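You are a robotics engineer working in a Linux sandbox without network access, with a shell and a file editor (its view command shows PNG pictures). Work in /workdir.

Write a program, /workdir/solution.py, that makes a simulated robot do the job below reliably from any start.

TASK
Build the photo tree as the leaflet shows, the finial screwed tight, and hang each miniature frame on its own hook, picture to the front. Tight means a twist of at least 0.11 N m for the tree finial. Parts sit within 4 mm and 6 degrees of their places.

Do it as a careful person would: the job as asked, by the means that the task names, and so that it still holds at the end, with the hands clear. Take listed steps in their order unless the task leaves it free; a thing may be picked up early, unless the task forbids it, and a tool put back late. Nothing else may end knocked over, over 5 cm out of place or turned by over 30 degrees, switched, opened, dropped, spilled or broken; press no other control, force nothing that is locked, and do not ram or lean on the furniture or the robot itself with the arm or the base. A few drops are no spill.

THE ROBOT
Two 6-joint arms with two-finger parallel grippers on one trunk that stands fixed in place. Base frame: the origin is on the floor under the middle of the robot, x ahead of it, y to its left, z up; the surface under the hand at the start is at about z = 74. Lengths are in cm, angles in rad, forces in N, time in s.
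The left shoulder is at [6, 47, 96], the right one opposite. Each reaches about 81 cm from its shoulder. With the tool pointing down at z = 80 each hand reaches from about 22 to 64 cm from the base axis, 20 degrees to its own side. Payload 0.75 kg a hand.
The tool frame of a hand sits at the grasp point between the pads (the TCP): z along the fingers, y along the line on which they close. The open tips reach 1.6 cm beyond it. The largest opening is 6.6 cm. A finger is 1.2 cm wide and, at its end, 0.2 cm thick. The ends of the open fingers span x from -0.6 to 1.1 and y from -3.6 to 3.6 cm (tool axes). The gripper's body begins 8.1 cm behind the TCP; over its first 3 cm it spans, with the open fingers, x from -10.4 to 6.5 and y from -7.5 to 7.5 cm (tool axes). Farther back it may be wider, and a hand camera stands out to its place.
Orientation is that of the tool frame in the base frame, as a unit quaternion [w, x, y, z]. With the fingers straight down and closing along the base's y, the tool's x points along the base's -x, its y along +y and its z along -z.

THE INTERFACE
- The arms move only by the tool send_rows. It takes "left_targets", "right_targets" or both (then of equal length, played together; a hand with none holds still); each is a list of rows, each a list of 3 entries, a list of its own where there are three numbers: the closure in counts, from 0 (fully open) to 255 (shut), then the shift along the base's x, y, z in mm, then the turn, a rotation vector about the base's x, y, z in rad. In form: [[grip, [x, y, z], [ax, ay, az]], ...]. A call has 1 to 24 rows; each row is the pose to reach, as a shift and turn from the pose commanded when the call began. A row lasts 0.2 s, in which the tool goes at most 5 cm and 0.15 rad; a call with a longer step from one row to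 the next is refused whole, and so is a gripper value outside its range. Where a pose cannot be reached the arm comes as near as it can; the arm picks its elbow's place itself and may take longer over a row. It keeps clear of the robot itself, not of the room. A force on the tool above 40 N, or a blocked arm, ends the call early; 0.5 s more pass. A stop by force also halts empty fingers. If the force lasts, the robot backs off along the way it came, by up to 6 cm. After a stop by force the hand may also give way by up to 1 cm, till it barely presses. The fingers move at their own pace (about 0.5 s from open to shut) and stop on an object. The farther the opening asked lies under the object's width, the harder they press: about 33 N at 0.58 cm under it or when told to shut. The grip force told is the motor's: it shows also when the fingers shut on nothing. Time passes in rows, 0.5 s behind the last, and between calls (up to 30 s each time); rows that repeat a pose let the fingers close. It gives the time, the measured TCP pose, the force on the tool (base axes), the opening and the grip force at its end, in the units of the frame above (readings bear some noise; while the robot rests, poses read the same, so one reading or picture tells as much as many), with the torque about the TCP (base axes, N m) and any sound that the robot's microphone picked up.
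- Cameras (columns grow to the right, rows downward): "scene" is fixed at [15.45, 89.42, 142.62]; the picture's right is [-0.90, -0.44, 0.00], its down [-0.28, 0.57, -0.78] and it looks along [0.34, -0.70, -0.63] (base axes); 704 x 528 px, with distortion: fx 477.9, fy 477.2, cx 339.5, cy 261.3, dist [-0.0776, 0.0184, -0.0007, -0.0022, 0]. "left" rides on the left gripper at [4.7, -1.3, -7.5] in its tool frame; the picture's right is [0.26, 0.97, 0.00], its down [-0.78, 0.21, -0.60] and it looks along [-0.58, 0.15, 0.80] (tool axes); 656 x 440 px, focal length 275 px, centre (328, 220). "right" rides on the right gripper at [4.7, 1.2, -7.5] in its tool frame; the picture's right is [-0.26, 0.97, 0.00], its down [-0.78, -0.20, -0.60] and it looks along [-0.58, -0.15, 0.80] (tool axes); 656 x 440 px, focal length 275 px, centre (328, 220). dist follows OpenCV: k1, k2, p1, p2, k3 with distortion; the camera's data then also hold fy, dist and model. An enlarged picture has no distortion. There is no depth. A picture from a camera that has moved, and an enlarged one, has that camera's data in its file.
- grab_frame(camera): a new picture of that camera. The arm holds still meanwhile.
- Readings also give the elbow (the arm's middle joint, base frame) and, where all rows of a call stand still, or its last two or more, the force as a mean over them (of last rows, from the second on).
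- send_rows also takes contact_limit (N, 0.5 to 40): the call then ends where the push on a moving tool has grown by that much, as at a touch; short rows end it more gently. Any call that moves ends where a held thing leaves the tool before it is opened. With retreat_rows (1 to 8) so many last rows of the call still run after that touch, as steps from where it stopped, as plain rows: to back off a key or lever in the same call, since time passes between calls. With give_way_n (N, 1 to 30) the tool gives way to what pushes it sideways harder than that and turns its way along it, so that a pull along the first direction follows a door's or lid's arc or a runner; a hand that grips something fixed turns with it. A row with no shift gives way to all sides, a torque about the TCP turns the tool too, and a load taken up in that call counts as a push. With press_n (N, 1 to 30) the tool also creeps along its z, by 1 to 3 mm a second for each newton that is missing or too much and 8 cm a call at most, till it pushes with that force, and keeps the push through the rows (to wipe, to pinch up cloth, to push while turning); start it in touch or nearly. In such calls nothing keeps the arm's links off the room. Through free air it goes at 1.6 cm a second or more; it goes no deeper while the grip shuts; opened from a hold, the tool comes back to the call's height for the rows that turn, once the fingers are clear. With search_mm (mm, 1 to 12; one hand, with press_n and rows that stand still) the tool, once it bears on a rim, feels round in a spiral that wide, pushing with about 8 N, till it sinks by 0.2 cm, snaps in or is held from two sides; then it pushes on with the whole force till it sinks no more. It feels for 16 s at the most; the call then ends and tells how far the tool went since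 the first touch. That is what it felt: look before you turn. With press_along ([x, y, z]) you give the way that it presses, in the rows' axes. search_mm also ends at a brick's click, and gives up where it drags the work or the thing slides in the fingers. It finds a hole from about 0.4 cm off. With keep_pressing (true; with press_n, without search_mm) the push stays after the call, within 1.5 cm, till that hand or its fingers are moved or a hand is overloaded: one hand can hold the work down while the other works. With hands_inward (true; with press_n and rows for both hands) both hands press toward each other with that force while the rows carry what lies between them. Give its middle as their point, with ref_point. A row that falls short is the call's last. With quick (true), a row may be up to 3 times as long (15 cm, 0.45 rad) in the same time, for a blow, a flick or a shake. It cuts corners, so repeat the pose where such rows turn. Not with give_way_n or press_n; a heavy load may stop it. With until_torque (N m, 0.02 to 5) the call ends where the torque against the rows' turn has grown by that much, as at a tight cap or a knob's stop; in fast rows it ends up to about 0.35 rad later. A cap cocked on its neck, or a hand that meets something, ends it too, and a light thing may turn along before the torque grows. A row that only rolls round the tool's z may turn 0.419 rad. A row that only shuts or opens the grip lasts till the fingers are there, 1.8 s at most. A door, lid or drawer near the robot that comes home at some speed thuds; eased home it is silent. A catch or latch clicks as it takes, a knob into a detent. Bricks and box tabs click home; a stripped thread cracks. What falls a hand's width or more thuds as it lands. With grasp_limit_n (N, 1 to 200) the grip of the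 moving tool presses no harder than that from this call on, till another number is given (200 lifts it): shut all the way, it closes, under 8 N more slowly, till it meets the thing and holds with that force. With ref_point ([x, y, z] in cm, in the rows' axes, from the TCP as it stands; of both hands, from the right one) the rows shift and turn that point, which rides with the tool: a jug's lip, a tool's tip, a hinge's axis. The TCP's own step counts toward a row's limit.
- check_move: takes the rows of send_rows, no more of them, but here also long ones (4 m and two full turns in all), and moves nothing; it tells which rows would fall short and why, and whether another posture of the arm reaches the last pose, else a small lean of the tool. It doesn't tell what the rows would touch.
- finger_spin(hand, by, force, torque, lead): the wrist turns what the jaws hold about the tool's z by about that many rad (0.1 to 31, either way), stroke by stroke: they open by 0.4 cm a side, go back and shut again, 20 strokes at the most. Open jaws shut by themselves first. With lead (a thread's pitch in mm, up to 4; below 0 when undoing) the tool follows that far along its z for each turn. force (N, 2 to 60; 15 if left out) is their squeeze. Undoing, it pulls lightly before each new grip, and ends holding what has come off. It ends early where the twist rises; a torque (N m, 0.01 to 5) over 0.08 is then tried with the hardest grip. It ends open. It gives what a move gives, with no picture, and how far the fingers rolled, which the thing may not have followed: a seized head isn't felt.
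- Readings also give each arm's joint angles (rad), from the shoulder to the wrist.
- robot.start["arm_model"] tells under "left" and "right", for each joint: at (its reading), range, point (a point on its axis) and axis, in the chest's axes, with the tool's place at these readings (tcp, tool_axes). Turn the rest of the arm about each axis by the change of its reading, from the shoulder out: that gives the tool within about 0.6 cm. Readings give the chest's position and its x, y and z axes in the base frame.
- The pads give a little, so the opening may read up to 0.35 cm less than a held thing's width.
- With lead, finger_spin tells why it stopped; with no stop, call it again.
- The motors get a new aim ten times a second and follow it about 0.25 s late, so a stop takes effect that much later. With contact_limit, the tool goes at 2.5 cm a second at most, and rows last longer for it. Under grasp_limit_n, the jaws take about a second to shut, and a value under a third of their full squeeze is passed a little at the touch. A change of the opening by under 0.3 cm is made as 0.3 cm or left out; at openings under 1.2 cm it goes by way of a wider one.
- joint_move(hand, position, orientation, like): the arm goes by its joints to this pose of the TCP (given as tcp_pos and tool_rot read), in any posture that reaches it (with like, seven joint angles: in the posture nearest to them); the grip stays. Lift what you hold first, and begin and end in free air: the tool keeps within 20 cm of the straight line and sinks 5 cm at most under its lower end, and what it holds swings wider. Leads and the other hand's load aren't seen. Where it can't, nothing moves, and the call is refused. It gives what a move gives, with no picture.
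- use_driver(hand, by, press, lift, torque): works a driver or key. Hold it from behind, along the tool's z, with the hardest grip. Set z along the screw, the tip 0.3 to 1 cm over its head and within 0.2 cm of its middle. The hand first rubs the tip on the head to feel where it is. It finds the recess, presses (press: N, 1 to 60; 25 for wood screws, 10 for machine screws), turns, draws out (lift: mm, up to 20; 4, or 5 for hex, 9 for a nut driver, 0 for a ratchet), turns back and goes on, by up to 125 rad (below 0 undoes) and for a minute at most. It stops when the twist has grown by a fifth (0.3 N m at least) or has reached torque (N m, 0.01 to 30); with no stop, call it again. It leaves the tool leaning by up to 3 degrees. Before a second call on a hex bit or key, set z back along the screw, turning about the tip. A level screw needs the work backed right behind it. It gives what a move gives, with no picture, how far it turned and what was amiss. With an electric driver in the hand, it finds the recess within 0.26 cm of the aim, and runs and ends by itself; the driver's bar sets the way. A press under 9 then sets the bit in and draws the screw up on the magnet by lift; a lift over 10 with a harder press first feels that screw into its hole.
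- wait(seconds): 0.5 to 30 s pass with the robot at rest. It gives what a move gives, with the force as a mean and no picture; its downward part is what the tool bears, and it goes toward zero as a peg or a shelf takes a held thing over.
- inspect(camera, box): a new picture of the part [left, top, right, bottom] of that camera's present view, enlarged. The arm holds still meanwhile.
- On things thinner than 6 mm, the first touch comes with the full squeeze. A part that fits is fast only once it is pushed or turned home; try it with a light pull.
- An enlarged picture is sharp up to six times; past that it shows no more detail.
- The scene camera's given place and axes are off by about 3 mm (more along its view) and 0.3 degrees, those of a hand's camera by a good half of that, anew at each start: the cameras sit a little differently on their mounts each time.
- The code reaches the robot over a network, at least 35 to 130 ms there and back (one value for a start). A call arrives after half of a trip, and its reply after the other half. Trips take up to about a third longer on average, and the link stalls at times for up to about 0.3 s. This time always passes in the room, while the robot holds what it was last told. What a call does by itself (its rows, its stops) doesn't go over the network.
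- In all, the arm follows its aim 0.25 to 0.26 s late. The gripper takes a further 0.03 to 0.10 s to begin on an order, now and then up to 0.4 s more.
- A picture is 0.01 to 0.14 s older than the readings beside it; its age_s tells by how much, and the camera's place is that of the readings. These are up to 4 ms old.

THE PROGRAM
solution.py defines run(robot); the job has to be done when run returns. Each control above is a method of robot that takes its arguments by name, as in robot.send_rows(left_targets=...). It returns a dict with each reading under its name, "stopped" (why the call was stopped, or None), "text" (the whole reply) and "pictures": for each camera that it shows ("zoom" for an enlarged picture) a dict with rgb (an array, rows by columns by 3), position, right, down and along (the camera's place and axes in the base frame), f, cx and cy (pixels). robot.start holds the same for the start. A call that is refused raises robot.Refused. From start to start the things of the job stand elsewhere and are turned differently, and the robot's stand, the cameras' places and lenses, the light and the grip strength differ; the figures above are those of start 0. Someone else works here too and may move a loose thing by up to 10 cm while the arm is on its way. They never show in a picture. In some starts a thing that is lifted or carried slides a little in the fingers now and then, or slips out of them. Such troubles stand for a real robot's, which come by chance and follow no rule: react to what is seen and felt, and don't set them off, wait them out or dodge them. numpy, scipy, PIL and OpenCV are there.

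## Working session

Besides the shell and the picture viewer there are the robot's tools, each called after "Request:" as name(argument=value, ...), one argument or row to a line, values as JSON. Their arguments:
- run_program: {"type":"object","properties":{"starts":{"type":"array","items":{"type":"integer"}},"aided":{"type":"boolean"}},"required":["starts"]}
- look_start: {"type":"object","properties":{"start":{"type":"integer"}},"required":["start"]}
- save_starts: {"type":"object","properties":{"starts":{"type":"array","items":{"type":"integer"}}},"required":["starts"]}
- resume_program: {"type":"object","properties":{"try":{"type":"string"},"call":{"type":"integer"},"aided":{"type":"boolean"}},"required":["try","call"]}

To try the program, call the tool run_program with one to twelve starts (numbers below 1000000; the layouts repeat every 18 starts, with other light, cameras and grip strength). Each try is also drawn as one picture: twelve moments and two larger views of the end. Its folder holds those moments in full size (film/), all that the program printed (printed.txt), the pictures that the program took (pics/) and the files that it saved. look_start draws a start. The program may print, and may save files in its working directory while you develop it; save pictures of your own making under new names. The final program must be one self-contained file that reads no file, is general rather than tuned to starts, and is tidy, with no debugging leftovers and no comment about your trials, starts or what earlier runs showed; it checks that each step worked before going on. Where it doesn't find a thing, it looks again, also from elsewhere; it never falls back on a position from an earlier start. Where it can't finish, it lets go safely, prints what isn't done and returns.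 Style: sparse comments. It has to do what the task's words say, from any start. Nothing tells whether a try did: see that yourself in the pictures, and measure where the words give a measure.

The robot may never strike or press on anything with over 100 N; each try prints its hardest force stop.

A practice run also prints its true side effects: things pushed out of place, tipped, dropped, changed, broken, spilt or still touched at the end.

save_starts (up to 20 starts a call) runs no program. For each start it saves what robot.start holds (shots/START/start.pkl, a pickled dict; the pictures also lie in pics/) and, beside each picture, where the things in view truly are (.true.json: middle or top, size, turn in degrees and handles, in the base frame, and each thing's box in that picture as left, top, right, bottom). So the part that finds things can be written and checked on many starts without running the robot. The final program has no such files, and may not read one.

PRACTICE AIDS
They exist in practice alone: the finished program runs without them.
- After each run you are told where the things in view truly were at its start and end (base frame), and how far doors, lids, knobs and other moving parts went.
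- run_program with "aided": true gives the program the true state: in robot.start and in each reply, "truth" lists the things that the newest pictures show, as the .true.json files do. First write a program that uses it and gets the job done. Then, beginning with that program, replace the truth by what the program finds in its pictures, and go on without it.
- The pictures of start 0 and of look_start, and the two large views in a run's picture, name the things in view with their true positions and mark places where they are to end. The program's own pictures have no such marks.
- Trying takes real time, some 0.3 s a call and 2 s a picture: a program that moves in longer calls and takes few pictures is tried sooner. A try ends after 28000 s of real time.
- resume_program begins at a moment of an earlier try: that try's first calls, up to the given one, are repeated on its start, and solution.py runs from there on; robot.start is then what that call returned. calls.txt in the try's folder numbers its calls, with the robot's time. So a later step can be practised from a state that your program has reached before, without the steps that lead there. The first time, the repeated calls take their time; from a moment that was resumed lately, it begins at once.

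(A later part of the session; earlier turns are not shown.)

```bash
cd /workdir && sed -n 360,700p src/j_job.py
```

```text
                note("shove", part.name, arm.name, np.round(path[4, :3, 3] - path[1, :3, 3], 1), np.round(path[1, :3, 2], 2))  #D
                self.park(self.other(arm))
                self.travel(arm, path[0], path, 0.01)
                before = part.T
                self.watch(arm, outline_of(part), [part])
                path = pose(part.T[:3, 3] - before[:3, 3]) @ path
                arm.settle(path[1], 0.12, tries=3, touching=True)
                arm.line(path[4], 0.5, touching=True)
                arm.line(path[5])
                raise Missing(part)

    def stops_for(self, part, yaws=(0, 180)):
        """Where the part may wait for another grip."""
        board, turns, stops = self.frame_board, [turn(Z, yaw) for yaw in yaws], []
        if part.kind == "frame":
            stops = [hook(self.parts[name], side) for name, side in HOOKS.values()]
            stops += [peg(board, shift(*at, BOARD_TOP) @ R, 1.0, 0.5) for at in HOLDERS for R in turns]
            others = np.array([apply(t.T, t.model.centre) for t in self.things if t.kind == "frame" and t is not part])
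            stops = [stop for stop in stops if norm(others - apply(stop.T, part.model.centre)).min() > 4]
        if part.kind == "plate":
            stops = [peg(board, shift(*PLATE_SPOT, BOARD_TOP) @ R, 0.8) for R in turns]
        return stops + (self.free_spots(part) if part.tumbled or not stops else [])

    def goals_for(self, name):
        parts = self.parts
        if name in HOOKS:
            return [hook(parts[HOOKS[name][0]], HOOKS[name][1])]
        if name == "plate":
            return [peg(self.foot, shift(0, SLOT_Y, FOOT_TOP - SLOT_DEPTH), SLOT_DEPTH)]
        if name == "finial":
            return [stud(parts["threaded trunk"])]
        owner, height, depth = STACK[name]
        square = 90 * round((yaw_of(self.foot.T) - yaw_of(parts[owner].T)) / 90)
        turns = (0, 90, 180, 270) if parts[name].kind == "trunk" else (0,)
        return [peg(parts[owner], shift(z=height) @ turn(Z, square + a), depth, 3 * (a > 0)) for a in turns]

    def rehearse(self, site, bound):
        """What the job would cost with the foot at this site. The steps that are most often cramped come first."""
        kept, whole = [(t, t.parent, t.local) for t in self.things], 0
        for name in ("finial", "plate", "threaded trunk", "long", *HOOKS):
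            self.foot.local = site
            for earlier in ORDER[:ORDER.index(name)]:
                goal = self.goals_for(earlier)[0]
                self.parts[earlier].parent, self.parts[earlier].local = goal.owner, goal.seat
            part, goals = self.parts[name], self.goals_for(name)
            found = self.plan(part, goals, [], 0) if part.kind in ("frame", "plate") else Planner(self, part).plan(goals[0], goals[:1])
            whole += found[-1] * (1.5 if name == "plate" else 0.5) if found else 60
            if name == "finial":
                whole += min(1.5 * self.spinner(goals[0].T)[0], 100)
                whole += 20 * (not Planner(self, part).plan(self.berth_of(part), [self.berth_of(part)]))
            for thing, parent, local in kept:
                thing.parent, thing.local = parent, local
            if whole > bound:
                break
        return whole

    def choose_site(self):
        """Where the foot should stand so that both arms reach what they have to."""
        room = Room(self, self.left, [t for t in self.things if t.kind != "board"])
        best, least, front = self.foot.T, np.inf, max(self.table.T[0, 3] + 7.2, 36.5)
        for x, reach, yaw in grid(front + np.array([0, 1.5, 3]), (51, 52, 50, 52.6, 49), (20, 12)):
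            y = self.left.shoulder[1] - np.sqrt(max(reach ** 2 - (x - self.left.shoulder[0]) ** 2, 0))
            site = pose((x, y, TABLE)) @ turn(Z, yaw - 90)
            if room.to_things(FOOT, site, 1) > 0.7:
                cost = self.rehearse(site, least - yaw / 5) + yaw / 5
                note("site", x, y, yaw, f"{cost:.1f}")  #D
                if cost < least:
                    best, least = site, cost
        return best

    def spinner(self, T):
        """Cost, arm and grasp for turning a finial at this pose: upright, the wrist wound back for a stroke."""
        options = []
        for arm in self.arms:
            grasp = Grasp(Z * 2.0, X, -Z, 0, 2.56, 0, 0.9, pinch=Z * 0.7)
            wound = np.nan_to_num(arm.angles(T @ grasp.T)[0, 5]) * arm.side - STROKE / 2
            grasp.T = grasp.T @ turn(Z, wound / DEG)
            options.append((arm.strain(np.array([T @ grasp.T @ shift(z=-back) for back in (0, 2.6)])).max(0)[0], arm, grasp))
        return min(options, key=lambda option: option[0])

    def stroke(self, arm, steps):
        """Turn the gripped finial by one stroke of the wrist. Tells whether it came tight."""
        twists = [0, 0]
        for _ in range(steps):
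            arm.roll(STROKE / steps, 0.1 / steps)
            twists.append(arm.twist())
            if twists[-1] > 0.26 or min(twists[-3:]) > 0.17:
                note("tight", np.round(twists[2:], 2))  #D
                return True
        note("stroke", np.round(twists[2:], 2), arm.opening)  #D
        return False

    def screw(self):
        finial = self.parts["finial"]
        _, arm, grasp = self.spinner(finial.T)
        self.grip(arm, finial, grasp, [], 2.6, squeeze=24)
        try:
            for _ in range(16):
                wound = arm.q[5]
                if self.stroke(arm, 3 if finial.local[2, 3] > TRUNK_TOP + HUB_TOP + 0.2 else 15):
                    snap(self, "tight")  #D
                    arm.roll(-0.5)
                    return self.untwist(arm)
                arm.jaws(grasp.wide)
                arm.roll((arm.q[5] - wound) * arm.side)
                finial.nudge(np.r_[0, 0, -0.07 * (finial.local[2, 3] > TRUNK_TOP + HUB_TOP), 0, 0, 0])
                finial.loosen(spread(0.02, 0.06, 0.3, 0))
                self.stir(0.2, 1.5)
                self.watch(arm, close_to(finial, 0 * Z, 3.3), [finial], False)
                note("finial at", np.round(finial.local[:3, 3] - Z * 7.5, 2), mm(gap(arm.T, finial.T @ grasp.T)), self.twists())  #D
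                arm.settle(finial.T @ grasp.T, 0.12)
                arm.jaws(0)
            raise Trouble("the finial does not come tight")
        finally:
            self.let_go(arm, grasp.wide + 0.7, 2.6)

    def untwist(self, arm):
        """Tightening winds up the play in the stem. Turn the branches square with the foot, the lowest first."""
        def measured(spin):
            self.stir(0.2, spin)
            self.look(self.scene, np.vstack([outline_of(self.parts[name]) for name in KNOTS]))
            self.look(arm.camera)
            note("twists", self.twists(), arm.twist())  #D
            return self.twists()

        twists = measured(3)
        for level, (within, lead) in enumerate(((2, 1), (2, 1), (1.2, 0))):
            for _ in range(7):
                angle = np.clip(twists[level] + lead * np.sign(twists[level]), twists[-1] - 13, twists[-1] + 13)
                if abs(twists[level]) < within or abs(angle) < 1:
                    break
                arm.roll(angle * DEG)
                for name in ("upper trunk", "threaded trunk"):
                    self.parts[name].nudge(np.r_[0, 0, 0, 0, 0, -angle * DEG / 2])
                twists = measured(0.5 + abs(angle) / 4)

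    def drag(self, goal):
        """Slide the foot by its tenon toward the goal. It is too heavy to lift."""
        foot, d = self.foot, gap(goal, self.foot.T)
        start, *stops = [Berth("table", self.table, inv(self.table.T) @ nudged(foot.T, d * share), [0 * Z], 15 * (1 - share))
                         for share in (0, 1, 0.8, 0.6, 0.4, 0.2)]
        planner = Planner(self, foot)
        for _, grasp in planner.options:
            grasp.cost -= abs(unit(d[:3]) @ (foot.T @ grasp.T)[:3, 1])
        found = planner.plan(start, stops)
        if not found:
            raise Trouble("the foot is out of reach")
        arm, grasp, goal = *found[:2], found[2].T
        if not grasp.firm:
            goal = nudged(foot.T, d * (0.35, 0.35, 0, 0, 0, 0))
        self.grip(arm, foot, grasp, [goal], squeeze=200 if grasp.firm else 14)
        foot.pass_to(arm, spread(0.1, 0.01, 0.1, 1))
        try:
            for _ in range(3):
                d = gap(goal, foot.T) * (1, 1, 1, 0, 0, 1)
                if norm(d[:2]) > 0.4 or abs(d[5]) > 3 * DEG:
                    arm.line(nudged(foot.T, d) @ inv(foot.local), 0.8, touching=True)
                    note("drag", mm(gap(foot.T, goal)), arm.reply[arm.name + "_wrist_force"], arm.opening)  #D
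            arm.slack_off()
        finally:
            foot.put(None, pose(np.r_[foot.T[:2, 3], TABLE], levelled(foot.T)), np.zeros(6))
            self.let_go(arm, grasp.wide)
            self.lose(foot)
        if not self.pin_down(foot, foot.T, []):
            raise Missing(foot)
        note("foot", mm(gap(foot.T, goal)))  #D

    def place_foot(self):
        self.site = self.choose_site() if self.site is None else self.site
        for _ in range(7):
            goal, d = self.site, gap(self.site, self.foot.T)
            if norm(d[:2]) < 0.8 and abs(d[5]) < 4 * DEG:
                return
            if norm(d[:2]) < 9 * abs(d[5]):
                # The grip can turn the foot only while it slides, so it goes out and back.
                room, half = Room(self, self.left, [self.foot]), goal @ turn(Z, -d[5] / DEG / 2)
                goal = max((pose(way * 6 * abs(d[5])) @ half for way in around(Z, X, 45) if way[0] > -0.1),
                           key=lambda T: room.to_things(FOOT, T, 1))
                d = gap(goal, self.foot.T)
            sweep = [nudged(self.foot.T, d * share) for share in np.linspace(0.1, 1, 10)]
            for part in [t for t in self.things if t.parent is None and t.kind not in ("board", "foot")]:
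                if in_way(part.model, part.T, sweep, 0.8):
                    self.set_down(*self.bring(part, self.free_spots(part, sweep)))
            self.drag(goal)

    def seated(self, name):
        part, point = self.parts[name], pose(BAIL if name in HOOKS else 0 * Z)
        room = {"frame": (0.5, 1.3, 0.5, 20, 20, 35), "finial": (0.4, 0.4, 0.8, 12, 12, 360)}.get(part.kind, (0.3, 0.3, 0.3, 6, 6, 10))
        return part in self.things and any(
            part.parent is goal.owner and (abs(gap(part.local @ point, goal.seat @ point)) < room * spread(1, 1, 1, 1)).all()
            for goal in self.goals_for(name))

    def square_up(self):
        """Take the tree by its finial and set the stem upright, the branches square with the foot."""
        finial = self.parts["finial"]
        _, arm, grasp = self.spinner(finial.T)
        self.grip(arm, finial, grasp, [], 2.6, squeeze=24)
        try:
            tool = inv(finial.T) @ arm.T
            self.assume_upright()
            arm.settle(finial.T @ tool, 0.15, tries=3, touching=True)
            self.untwist(arm)
        finally:
            self.let_go(arm, grasp.wide + 0.7, 2.6)
        self.follow_tree(arm.camera)

    def straighten(self, name):
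        """If a frame hangs askew or off the middle of its hook, set it right there. Tells whether it was touched."""
        frame, goal = self.parts[name], self.goals_for(name)[0]
        miss = gap(frame.local, goal.seat)
        found = (abs(miss[1]) > 0.35 or abs(miss[5]) > 5 * DEG) and Planner(self, frame).plan(self.berth_of(frame), [goal])
        if found:
            note("straighten", name, mm(miss), found[0].name, found[-1])  #D
            self.done.remove(name)
            self.hold(found[0], frame, found[1], goal)
            self.set_down(found[0], goal)
        return bool(found)

    def inspect(self):
        """Look the finished tree over from two sides. Tells whether it stands as it should."""
        self.review()
        self.look(self.gaze(apply(self.foot.T, 16 * Z), 28) or self.scene)
        for arm in self.arms:
            self.park(arm)
        self.look(self.scene, np.vstack([outline_of(thing) for thing in self.tree()]))
        snap(self, "inspected")  #D
        self.done = [name for name in self.done if name not in HOOKS or self.seated(name)]
        top = inv(self.foot.T) @ self.parts["finial"].T
        note("FINAL", np.round(top[:2, 3], 2), self.twists(), [mm(gap(self.parts[n].local, self.goals_for(n)[0].seat))[[1, 5]].round().tolist() for n in HOOKS], len(self.done))  #D
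        if norm(top[:2, 3]) > 0.3 or abs(self.twists()).max() > 3.5:
            self.square_up()
            return False
        if not set(ORDER) <= set(self.done):
            return False
        self.touch_ups += 1
        return self.touch_ups > 2 or not any([self.straighten(name) for name in HOOKS])

    def mount(self, name):
        if not self.seated(name):
            self.set_down(*self.bring(self.parts[name], self.goals_for(name)))
        if not self.seated(name):
            raise Trouble(f"the {name} does not sit right")
        if name == "finial":
            snap(self, "on stud")  #D
            self.screw()

    def relocate(self, thing):
        """Find a thing again, first near its last place."""
        note("RELOCATE", thing.name)  #D
        centre = apply(thing.T, thing.model.centre)
        berths = self.homes(thing) + [thing.berth] * bool(thing.berth)
        if thing.name in ORDER and all(name in self.done for name in ORDER[:min(ORDER.index(thing.name), len(STACK))]):
            berths += self.goals_for(thing.name) + [b for b in self.stops_for(thing, [0]) if b.kind != "table"]
        near = [apply(berth.T, thing.model.centre) for berth in berths]
        self.locate(thing, [np.vstack([patch(centre, 13)] + [p for p in near if norm((p - centre)[:2]) < 13])], berths)
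        if thing.name in self.done and (thing is self.foot and not self.tree() or thing is not self.foot and not self.seated(thing.name)):
            self.done.remove(thing.name)

    def review(self):
        """Look over the whole workplace and find what is no longer where it was."""
        for thing in self.things:
            if thing.parent not in self.arms:
                self.unsettle(thing, 0.15)
        if self.tree():
            self.follow_tree()
        amiss = []
        for group in ([t for t in self.things if t.T[1, 3] * side > -8] for side in (1, -1)):
            seen = self.look(self.scene, np.vstack([outline_of(t) for t in group]), 2)
            amiss += [t for t in group if t in seen and len(seen[t].P) > 12 and seen[t].match.mean() < 0.3 and t.parent not in self.arms]
            note("review", {t.name[:5]: f"{s.match.mean():.2f}" for t, s in seen.items() if s.match.mean() < 0.5})  #D
        for thing in sorted(set(amiss), key=lambda t: (t.kind not in ("board", "foot"), -t.T[2, 3])):
            seen = self.look(self.scene, outline_of(thing), 2)
            if thing in seen and seen[thing].match.mean() < 0.35 and not self.covered(thing):
                self.relocate(thing)

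    def recover(self, trouble):
        """Get the hands free and learn how things stand."""
        for arm in self.arms:
            if arm.held and not arm.holds():
                part, arm.held = arm.held, None
                self.place(part, None, part.T, np.zeros(6))
                self.lose(part)
            if not arm.held and Room(self, arm).freedom(arm.true_angles(arm.q), arm.opening) < 1:
                self.let_go(arm, min(arm.opening + 0.6, OPEN), 3)
        if isinstance(trouble, Missing) and trouble.args[0].parent not in self.arms and not self.covered(trouble.args[0]):
            self.lose(trouble.args[0])
        for arm in self.arms:
            self.park(arm)
        self.review()
        for thing in list(self.lost):
            self.relocate(thing)

    def work(self):
        """Go through the steps that are still to do."""
        for name in ["foot", *ORDER]:
            if name not in self.done:
                snap(self, name)  #D
                self.place_foot() if name == "foot" else self.mount(name)
                self.done.append(name)
        for arm in self.arms:
            self.park(arm)

    def give_up(self):
        for arm in self.arms:
                if arm.held:
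                    self.set_down(*self.bring(arm.held, self.free_spots(arm.held)))
                if arm.held:
                    self.let_go(arm, OPEN, 2)
                self.park(arm)
        print("Not done:", ", ".join(name for name in ORDER if name not in self.done) or "the tree does not stand square")

    def build(self):
        trouble, setbacks = None, []
        while setbacks.count(len(self.done)) < 9 and len(setbacks) < 50:
            try:
                if not self.surveyed:
                    self.survey()
                elif trouble:
                    self.recover(trouble)
                self.surveyed, trouble = True, None
                self.work()
                if self.inspect():
                    return
            except Exception as error:
                trouble = error
                _trouble(self, error)  #D
                snap(self, "trouble")  #D
            setbacks.append(len(self.done))
        self.give_up()


def run(robot):
    Job(robot).build()
```

```bash
cd /workdir && cat src/g_site.py; cat dev/z_debug.py
```

```text
# ---------------------------------------------------------------- the workplace

RESTS = np.array([(heading, -1.3, 2.75, 0, 1.1, 0) for heading in (0.7, 1.4, 0, -0.7)])
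UNFOLD = np.array([0, 0.45, -0.3, 0, 0, 0])
WORK_AREA = np.vstack([grid(range(28, 70, 4), range(-50, 56, 4), [77]), grid((36, 40), range(-10, 25, 4), range(76, 104, 3))])


class Room:
    """What one arm has to keep clear of, as things stand now."""

    def __init__(self, site, arm, without=()):
        self.arm, self.table = arm, inv(site.table.T)
        things = [t for t in site.things if t not in without and t is not arm.held]
        self.clouds = [apply(t.T, t.model.cloud) for t in things]
        self.centres = np.array([apply(t.T, t.model.centre) for t in things]).reshape(-1, 3)
        self.radii = np.array([t.model.radius for t in things])
        self.coarse = np.vstack([c[::7] for c in self.clouds] + [np.zeros(3)])
        self.slabs = [(TABLE_TOP, shift(z=-10 * bool(site.lost)) @ self.table), (LEAFLET, self.table), (PLATFORM, np.eye(4))]
        other = site.other(arm)
        self.other = other.balls(other.true_angles(other.q))

    def to_things(self, model, T, limit):
        near = np.flatnonzero(norm(self.centres - apply(T, model.centre)) < self.radii + model.radius + limit)
        return model.clearance(apply(inv(T), np.vstack([self.clouds[i] for i in near])), limit) if len(near) else limit

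    def clearance(self, model, T, limit):
        to_slabs = min(slab.clearance(apply(back @ T, model.cloud), limit) for slab, back in self.slabs)
        return min(self.to_things(model, T, limit), to_slabs)

    def body(self, angles, limit):
        """Clearance of the palm and the links in this posture."""
        centres, radii = self.arm.balls(angles)
        to_other = (cdist(centres, self.other[0]) - radii[:, None] - self.other[1]).min() - 2
        centres, radii = centres[5:-3], radii[5:-3]
        to_things = (cdist(centres, self.coarse).min(1) - radii).min()
        to_slabs = min((slab.depth(apply(back, centres)) - radii).min() for slab, back in self.slabs)
        palm = self.clearance(palm_model(self.arm.side), self.arm.chain(angles)[0], limit)
        return min(palm, to_other, to_things, to_slabs)

    def freedom(self, angles, opening, limit=2.0):
        """Clearance of the whole arm with what it holds."""
        T, held = self.arm.chain(angles)[0], self.arm.held
        least = min(self.body(angles, limit), self.clearance(finger_model(round(opening, 1)), T, limit))
        return min(least, self.clearance(held.model, T @ held.local, limit)) if held else least

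    def inset(self, angles):
        """How far behind the table's edge the held part is: should it slip, it is to land on the table."""
        held = self.arm.held
        return apply(self.table @ self.arm.chain(angles)[0] @ held.local, held.model.centre)[1] if held else np.inf

    def route(self, start, goal, opening):
        """Postures that lead freely from one posture to another, found by growing a tree from each end."""
        ends = np.array([start, goal])
        tight = np.array([self.freedom(q, opening) for q in ends])
        inset = min(4, *map(self.inset, ends)) - 1

        def free(a, b):
            """The share of the straight way from a to b that is free."""
            n = int(norm((b - a) * LEVER) / 1.2) + 1
            for i in range(1, n + 1):
                q = a + (b - a) * i / n
                needed = min(1.5, (tight - 0.2 - 0.15 * abs(tight) + 0.12 * norm((ends - q) * LEVER)).min())
                if self.inset(q) < inset or self.freedom(q, opening) < needed:
                    return (i - 1) / n
            return 1

        def advance(a, b):
            """Postures from a toward b, as far as the way is free. The wrist passes straight with the other joints still."""
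            stops, path = [b], [a]
            if a[4] * b[4] < 0:
                straight = a + (b - a) * a[4] / (a[4] - b[4])
                stops = [straight + np.eye(6)[4] * np.copysign(0.22, q[4]) for q in (a, b)] + stops
            for stop in stops:
                share = free(path[-1], stop)
                if share < 1:
                    return path[1:] + [path[-1] + (stop - path[-1]) * share * (stop[4] * path[-1][4] > 0)]
                path.append(stop)
            return path[1:]

        def grow(tree, target):
            branch = tree[norm((np.array([path[-1] for path in tree]) - target) * LEVER).argmin()]
            tree.append(branch + advance(branch[-1], target))
            return tree[-1]

        trees = [[[start]], [[goal]]]
        for k in range(1500):
            inset -= 0.02
            near = grow(trees[k % 2], self.detour(ends, min(3 + k / 10, 14)) if k else goal)
            far = grow(trees[1 - k % 2], near[-1])
            if far[-1] is near[-1]:
                path, out = (near + far[-2::-1])[::1 - 2 * (k % 2)], [start]
                while len(path) > 1:
                    ways = ((i, advance(path[0], path[i])) for i in range(len(path) - 1, 1, -1))
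                    i, way = next(((i, way) for i, way in ways if way[-1] is path[i]), (1, path[1:2]))
                    out, path = out + way, path[i:]
                return out[1:]
        raise Trouble(f"no free way for the {self.arm.name} arm")

    def detour(self, ends, scatter):
        while True:
            q = ends[0] + (ends[1] - ends[0]) * np.clip(RANDOM.uniform(-0.7, 1.7), 0, 1)
            T = self.arm.chain(q)[0]
            away = Z * RANDOM.uniform(-0.3, 2) - T[:3, 2] * RANDOM.uniform(0, 1)
            T = nudged(T, scatter * (np.r_[away, 0, 0, 0] + RANDOM.normal(size=6) * spread(0.6, 0.3, 1.5, 3)))
            options = self.arm.angles(T)[np.isfinite(self.arm.strain(T))]
            if len(options) and norm((apply(T, -WRIST * Z) - self.arm.shoulder)[:2]) > 11:
                return options[norm(options - q).argmin()]


class Site:
    """The robot, its cameras and the things whose places are known."""

    def __init__(self, robot):
        self.robot, self.belief, self.things, self.lost = robot, Belief(), [], []
        self.arms = self.left, self.right = [Arm(robot, self.belief, name) for name in ("left", "right")]
        shot = robot.start["pictures"]["scene"]
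        self.scene = Thing(self.belief, "scene", None, None, camera_pose(shot), spread(0.35, 0.35, 0.3, 0.3))
        self.lenses = {name: Lens(robot.start["pictures"][name], eye)
                       for name, eye in (("scene", self.scene), ("left", self.left.camera), ("right", self.right.camera))}
        self.table = Thing(self.belief, "table", None, None, pose((20, 0, TABLE)) @ turn(Z, -90), np.zeros(6))
        self.choose_rests(WORK_AREA)

    def other(self, arm):
        return self.right if arm is self.left else self.left

    def add(self, kind, name, model):
        """A thing whose place is not known yet."""
        thing = Thing(self.belief, name, model, None, np.eye(4), np.zeros(6))
        thing.kind, thing.berth, thing.tumbled, thing.failed = kind, None, False, []
        self.lost.append(thing)
        return thing

    def lose(self, thing):
        if thing in self.things:
            self.things.remove(thing)
            self.lost.append(thing)

    def place(self, thing, parent, local, sigma, berth=None):
        thing.put(parent, local, sigma, berth and berth.pivot)
        thing.berth = berth
        if thing in self.lost:
            self.lost.remove(thing)
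            self.things.append(thing)

    def lens(self, eye):
        """The camera's plain view as it is now, without taking a picture."""
        lens = self.lenses[eye.name]
        lens.T, lens.blockers = eye.T, [shape for arm in self.arms for shape in arm.outline(eye)]
        return lens

    def shoot(self, eye, points=None, margin=0.6):
        """A picture: the whole view, or one enlarged round these points. None if they are out of view."""
        lens = self.lens(eye)
        middle, size = lens.size / 2, lens.size
        if points is not None:
            u, z = lens.project(points)
            if not ((z > 2) & (u > 0).all(1) & (u < size).all(1)).any():
                return None
            low, high = np.clip(u[z > 2].min(0), 0, size), np.clip(u[z > 2].max(0), 0, size)
            size = size * np.clip(((high - low + 2 * margin * lens.f / z[z > 2].mean()) / size).max(), 1 / 6, 1)
            middle = np.clip((low + high) / 2, size / 2, lens.size - size / 2)
        if points is None and eye is not self.scene:
            shot = self.robot.grab_frame(camera=eye.name)["pictures"][eye.name]
        else:
            corners = np.r_[middle - size / 2, middle + size / 2].round().astype(int).tolist()
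            shot = self.robot.inspect(camera=eye.name, box=corners)["pictures"]["zoom"]
        if eye.parent:
            eye.parent.refine(camera_pose(shot) @ inv(eye.parent.mount), 4)
        return Picture(shot, eye, lens.blockers)

    def look(self, eye, points=None, margin=0.6):
        """Take a picture and fit all known things to it. Returns the sights of those in view."""
        picture = self.shoot(eye, points, margin)
        if not picture:
            return {}
        before = self.belief.save()
        seen = fit(self.belief, picture, self.things, self.things)
        if eye.parent and agreement(seen) < 0.6:
            # The arm may not be where it is thought to be.
            first = self.belief.save()
            self.belief.restore(before)
            eye.parent.distrust()
            again = fit(self.belief, picture, self.things, self.things)
            note("DISTRUST", eye.name, round(agreement(seen), 2), round(agreement(again), 2))  #D
            if again and agreement(again) > max(agreement(seen) + 0.12, 0.62):
                return again
            self.belief.restore(first)
        return seen

    def go(self, arm, goal, opening=None):
        """Move the arm by a free way to these joint readings. Where two joints line up, it goes by a joint move."""
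        if abs(arm.q - arm.rest).max() < 0.15:
            arm.swing(arm.rest + UNFOLD)
        elif arm.astray:
            arm.swing(arm.q)
        path = Room(self, arm).route(arm.true_angles(arm.q), arm.true_angles(goal), max(opening or 0, arm.opening))
        if opening:
            arm.count = round(np.interp(opening, *COUNTS))
        last, leg = arm.q, []
        for angles in path[:-1]:
            q = 2 * angles - arm.true_angles(angles)
            if leg and angles[4] * arm.true_angles(last)[4] < 0:
                arm.drive(leg)
                arm.swing(q)
                leg = []
            else:
                leg += [q, q]
            last = q
        slow = min(2.0 / (norm((goal - last) * LEVER) + 1e-6), 0.5)
        arm.drive(leg + [goal + (last - goal) * slow * k for k in (1, 0.3, 0)])

    def travel(self, arm, T, later=(), opening=None):
        """Move the tool to this pose, in a posture that suits the later poses too."""
        cost = np.minimum(arm.strain(np.array([T, *later])), 20).max(0) + 0.15 * norm(arm.angles(T) - arm.q)
        self.go(arm, arm.posture(T, cost.argmin()), opening)

    def gaze(self, target, distance, arms=None, heading=None):
        """Bring a hand's camera to look down at the target between its fingers. Returns that camera, if any can."""
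        options, arms = [], [arm for arm in arms or self.arms if not arm.held]
        for arm, (yaw, pitch) in itertools.product(arms, grid(range(-180, 180, 20), range(-25, 36, 10))):
            R, ray = facing(yaw, pitch), apply(arm.camera.local, distance * unit(np.array([0, -0.3, 1])))
            T = pose(target - R[:3, :3] @ ray, R)
            aside = 0 if heading is None else abs(wrap(yaw - heading)) / 30
            options.append((arm.strain(T)[0] + abs(pitch + 5) / 20 + aside, arm, T))
        for cost, arm, T in sorted(options, key=lambda option: option[0])[:40]:
            room = Room(self, arm)
            room.other = self.other(arm).balls(self.other(arm).parked())
            if cost < 20 and room.freedom(arm.angles(T)[0], OPEN) > 1.9:
                self.park(self.other(arm))
                self.go(arm, arm.posture(T, 0), OPEN)
                return arm.camera

    def choose_rests(self, points):
        """Let each arm rest, folded, where it hides the fewest of these points from the scene camera."""
        lens = self.lens(self.scene)
        for arm in self.arms:
            scores = []
            for q in RESTS:
                lens.blockers = arm.outline(self.scene, q)
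                scores.append(lens.shows(points).mean() - 0.01 * abs(q[0] - 0.7))
            arm.rest = RESTS[np.argmax(scores)]

    def park(self, arm):
        if abs(arm.q - arm.parked()).max() > 0.15:
            self.go(arm, arm.rest + UNFOLD)
            arm.swing(arm.rest)




import pickle as _pk, traceback as _tb, time as _time, io as _io, zlib as _z, base64 as _b64
_LOG, _NOTES, _FITS, _SNAPS = [], [], {}, {}
_BASE, _SNAP, _VERBOSE, _PICS = 0, None, False, [0]
def note(*a):
    s = f"[{_BASE + len(_LOG)}] " + " ".join(str(x) for x in a)
    _NOTES.append(s)
    if _VERBOSE: print(s)
def mm(d): return np.round(np.asarray(d) / spread(0.1, 0.1, 1, 1), 1)
np.set_printoptions(precision=2, suppress=True, linewidth=200)
def LAYOUT(robot): return robot.start["_layout"] if "_layout" in robot.start else _LAYOUT
def _named():
    out = {}
    for k, v in globals().items():
        if isinstance(v, Model) or (isinstance(v, type) and v.__module__ == Model.__module__): out[k] = v
        if k in ("BRANCHES", "FRAMES"): out.update({k + n: m for n, m in v.items()})
    return out
def _dump(job):
    ids = {id(v): k for k, v in _named().items()}; ids[id(job.robot)] = "robot"
    class P(_pk.Pickler):
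        def persistent_id(s, o): return ids.get(id(o)) or ("none" if isinstance(o, (Model, Picture)) else None)
    for a in job.arms: a.reply = {k: v for k, v in a.reply.items() if k != "pictures"}
    f = _io.BytesIO(); P(f).dump(job); return _z.compress(f.getvalue())
def _load(data, robot):
    names = dict(_named(), robot=robot, none=None)
    class U(_pk.Unpickler):
        def persistent_load(s, k): return names[k]
    return U(_io.BytesIO(_z.decompress(data))).load()
def snap(job, label=""):
    _SNAPS[_BASE + len(_LOG)] = _dump(job); note("SNAP", label)
class _Enough(BaseException): pass
def _trouble(job, error):
    where = " < ".join(f"{f.name}:{f.lineno}" for f in _tb.extract_tb(error.__traceback__)[::-1][:5])
    name = getattr(error.args[0] if error.args else None, "name", "")
    note("TROUBLE", repr(error)[:200], name, where)
    print("TROUBLE", _BASE + len(_LOG), job.done[-1:], name or repr(error)[:70], "" if isinstance(error, Trouble) else where)
class _Rec:
    def __init__(s, r): s._r = r; s.start = r.start; s.Refused = r.Refused
    def __getattr__(s, name):
        f = getattr(s._r, name)
        def call(**k):
            if len(_LOG) > 1900 or sum("nowhere" in l for l in _NOTES[-400:]) > 0: raise _Enough("enough")
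            out = f(**k)
            d = dict(out)
            if d.get("pictures"):
                _PICS[0] += 1
                for c in d["pictures"].values(): c["call"] = _BASE + len(_LOG) + 1; c["index"] = _PICS[0]
                d["pictures"] = {n: {a: b for a, b in c.items() if a != "rgb"} for n, c in d["pictures"].items()}
            _LOG.append((name, k, d))
            return out
        return call
_fit = fit
def fit(belief, picture, *a, **k):
    S = _fit(belief, picture, *a, **k)
    _FITS[_BASE + len(_LOG)] = (_PICS[0], picture.eye.name, [(t.name, picture.project(apply(t.T, s.P))[0].astype(np.float32), s.match.astype(np.float16)) for t, s in S.items()])
    return S
def _script(job): job.build()
_run = run
def run(robot):
    t = _time.time()
    try:
        if _SNAP: _script(_load(_b64.b64decode(_SNAP), _Rec(robot)))
        else: _run(_Rec(robot))
    except (Exception, _Enough):
        _e = " < ".join(f"{f.name}:{f.lineno}" for f in _tb.extract_tb(__import__("sys").exc_info()[2])[::-1][:6]) + " " + _tb.format_exc().splitlines()[-1][:200]; note("CRASH", _e); print("CRASH", _e)
    finally:
        _pk.dump((robot.start, _LOG), open("log.pkl", "wb"))
        _pk.dump((_BASE, _FITS, _SNAPS), open("fits.pkl", "wb"))
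        open("notes.txt", "w").write("\n".join(_NOTES) + "\n")
        print("calls", len(_LOG), "wall", round(_time.time() - t), "cpu", round(_time.process_time()))
Thing.pivot = Berth.pivot = None
Thing.tumbled = False
Grasp.firm = True
_load0 = _load
def _load(data, robot):
    job = _load0(data, robot)
    for t in job.things + job.lost: t.__dict__.setdefault("failed", [])
    return job
Job.touch_ups = 0
```

```bash
cd /workdir && cat dev/fake.py | head -80; timeout 560 python3 dev/fake.py 3 14 2>&1 | tail -30
```

```text
# an ideal robot without pictures, for trying plans offline
import sys,time; sys.path.insert(0,'/workdir/dev')
from make import *
exec(build()); TRUTH={s:truth(s) for s in range(18)}; _VERBOSE=len(sys.argv)==2; snap=lambda *a:0
class Fake:
    class Refused(Exception): pass
    def __init__(s,st):
        s.start=pickle.load(open(f'/workdir/shots/{st}/start.pkl','rb')); s.start['_layout']=st%18; s.r=dict(s.start); s.rows=0; s.calls=0
    def send_rows(s,left_targets=None,right_targets=None,**k):
        h='left' if left_targets else 'right'; rows=left_targets or right_targets; a=getattr(s.job,h); assert len(rows)<=24
        last=np.zeros(6); s.calls+=1; s.rows+=len(rows)
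        for r in rows:
            d=np.r_[np.array(r[1])/10,r[2]]; assert norm((d-last)[:3])<5 and norm(rotvec(rot(d[3:])@rot(last[3:]).T))<0.15; last=d
        aim=s.aims[-1]; sag,band=a.play(a.q); q=a.q
        for _ in range(3): sag,band=a.play(q); q=np.clip(a.q,aim+sag-0.85*band,aim+sag+0.85*band)
        T=a.chain(q)[0]; s.r=dict(s.r); s.r[h+'_joint angles']=np.insert(q,2,0); s.r[h+'_tcp_pos']=T[:3,3]; s.r[h+'_tool_rot']=np.roll(Rotation.from_matrix(T[:3,:3]).as_quat(),1)
        s.r[h+'_grip_width']=max(np.interp(rows[-1][0],COUNTS[1][::-1],COUNTS[0][::-1]),s.width if rows[-1][0]==255 else 0); s.r['stopped']=None; s.r['text']=''; s.r[h+'_ft_torque']=[0,0,0.3]
        return s.r
    def joint_move(s,hand,like,**k): s.aims=[np.delete(like,2)]; return s.send_rows(**{hand+'_targets':[[getattr(s.job,hand).count,[0,0,0],[0,0,0]]]})
    def finger_spin(s,**k): s.r["text"]=""; return s.r
_send=Arm.send
def send(a,aims,**k): a.robot.aims=aims; _send(a,aims,**k)
Arm.send=send
class Good:
    match=np.ones(30); P=match
class Dry(Job):
    def look(s,*a,**k): return {t:Good for t in s.things}
    def gaze(s,*a,**k): return None
    def pin_down(s,t,T,b): s.place(t,None,T,np.zeros(6)); return True
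    def read_face(s,*a): pass
    def shoot(s,*a): pass
    def grip(s,arm,part,grasp,*a,**k): s.robot.width=grasp.width; Job.grip(s,arm,part,grasp,*a,**k)
    def survey(s):
        t=TRUTH[s.robot.start['_layout']]; z=np.zeros(6)
        def at(k,m,tilt=0):
            R=turn(Z,t[k]['yaw'])@turn(X,tilt); return pose(np.array(t[k]['centre'])-R[:3,:3]@m.centre,R)
        k=at('threaded trunk piece',THREADED_TRUNK)@inv(shift(*TRUNK_SPOTS['threaded trunk'],BOARD_TOP)); k[2,3]=TABLE; s.place(s.branch_board,None,k,z)
        k=at('red miniature frame',FRAMES['red'])@inv(shift(*HOLDERS[1],BOARD_TOP)); k[2,3]=TABLE; s.place(s.frame_board,None,k,z)
        for n,a in TRUNK_SPOTS.items(): s.place(s.parts[n],s.branch_board,shift(*a,BOARD_TOP),z)
        for n,a in zip(("purple","red","green","blue","yellow","white","plate"),[*HOLDERS,PLATE_SPOT]): s.place(s.parts[n],s.frame_board,shift(*a,BOARD_TOP),z)
        for n,k in (('foot','tree foot'),('finial','tree finial'),*[(n,n+' branch') for n in KNOTS]):
            tilt=t[k]['tilt']; s.place(s.parts[n],None,at(k,s.parts[n].model,-113 if tilt==113 else tilt),z)
        s.table.local[:2,3]=s.foot.T[:2,3]-(25,0)
def dry(st):
    _NOTES.clear(); r=Fake(st); r.job=Dry(r); t=time.time()
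    try: r.job.build()
    except Trouble as e: print('TROUBLE',st,repr(e))
    print(st,np.round(r.job.foot.T[:2,3],1),[l.split('plan ')[1][:32]+l[-5:] for l in _NOTES if ' plan ' in l and ('goal' not in l or float(l.split()[-1])>4) and 'plan red' not in l][::2],'calls',r.calls,'rows',r.rows,'cpu',round(time.time()-t))
    return r.job
if __name__=='__main__':
    for st in sys.argv[1:]: dry(int(st))
TROUBLE 0 ['foot'] Trouble('the lower trunk does not go in') 
TROUBLE 0 ['foot'] Trouble('the lower trunk does not go in') 
TROUBLE 0 ['foot'] Trouble('the lower trunk does not go in') 
TROUBLE 0 ['foot'] Trouble('the lower trunk does not go in') 
TROUBLE 0 ['foot'] Trouble('the lower trunk does not go in') 
TROUBLE 0 ['foot'] Trouble('the lower trunk does not go in') 
TROUBLE 0 ['foot'] Trouble('the lower trunk does not go in') 
TROUBLE 0 ['foot'] Trouble('the lower trunk does not go in') 
TROUBLE 0 ['foot'] Trouble('the lower trunk does not go in') 
Not done: lower trunk, long, upper trunk, middle, threaded trunk, short, plate, finial, red, blue, green, yellow, white, purple
3 [38.   8.5] [] calls 649 rows 3887 cpu 43
TROUBLE 0 ['foot'] Trouble('the lower trunk does not go in') 
TROUBLE 0 ['foot'] Trouble('the lower trunk does not go in') 
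TROUBLE 0 ['foot'] Trouble('the lower trunk does not go in') 
TROUBLE 0 ['foot'] Trouble('the lower trunk does not go in') 
TROUBLE 0 ['foot'] Trouble('the lower trunk does not go in') 
TROUBLE 0 ['foot'] Trouble('the lower trunk does not go in') 
TROUBLE 0 ['foot'] Trouble('the lower trunk does not go in') 
TROUBLE 0 ['foot'] Trouble('the lower trunk does not go in') 
TROUBLE 0 ['foot'] Trouble('the lower trunk does not go in') 
Not done: lower trunk, long, upper trunk, middle, threaded trunk, short, plate, finial, red, blue, green, yellow, white, purple
14 [42.2  8.8] [] calls 670 rows 4053 cpu 7
```

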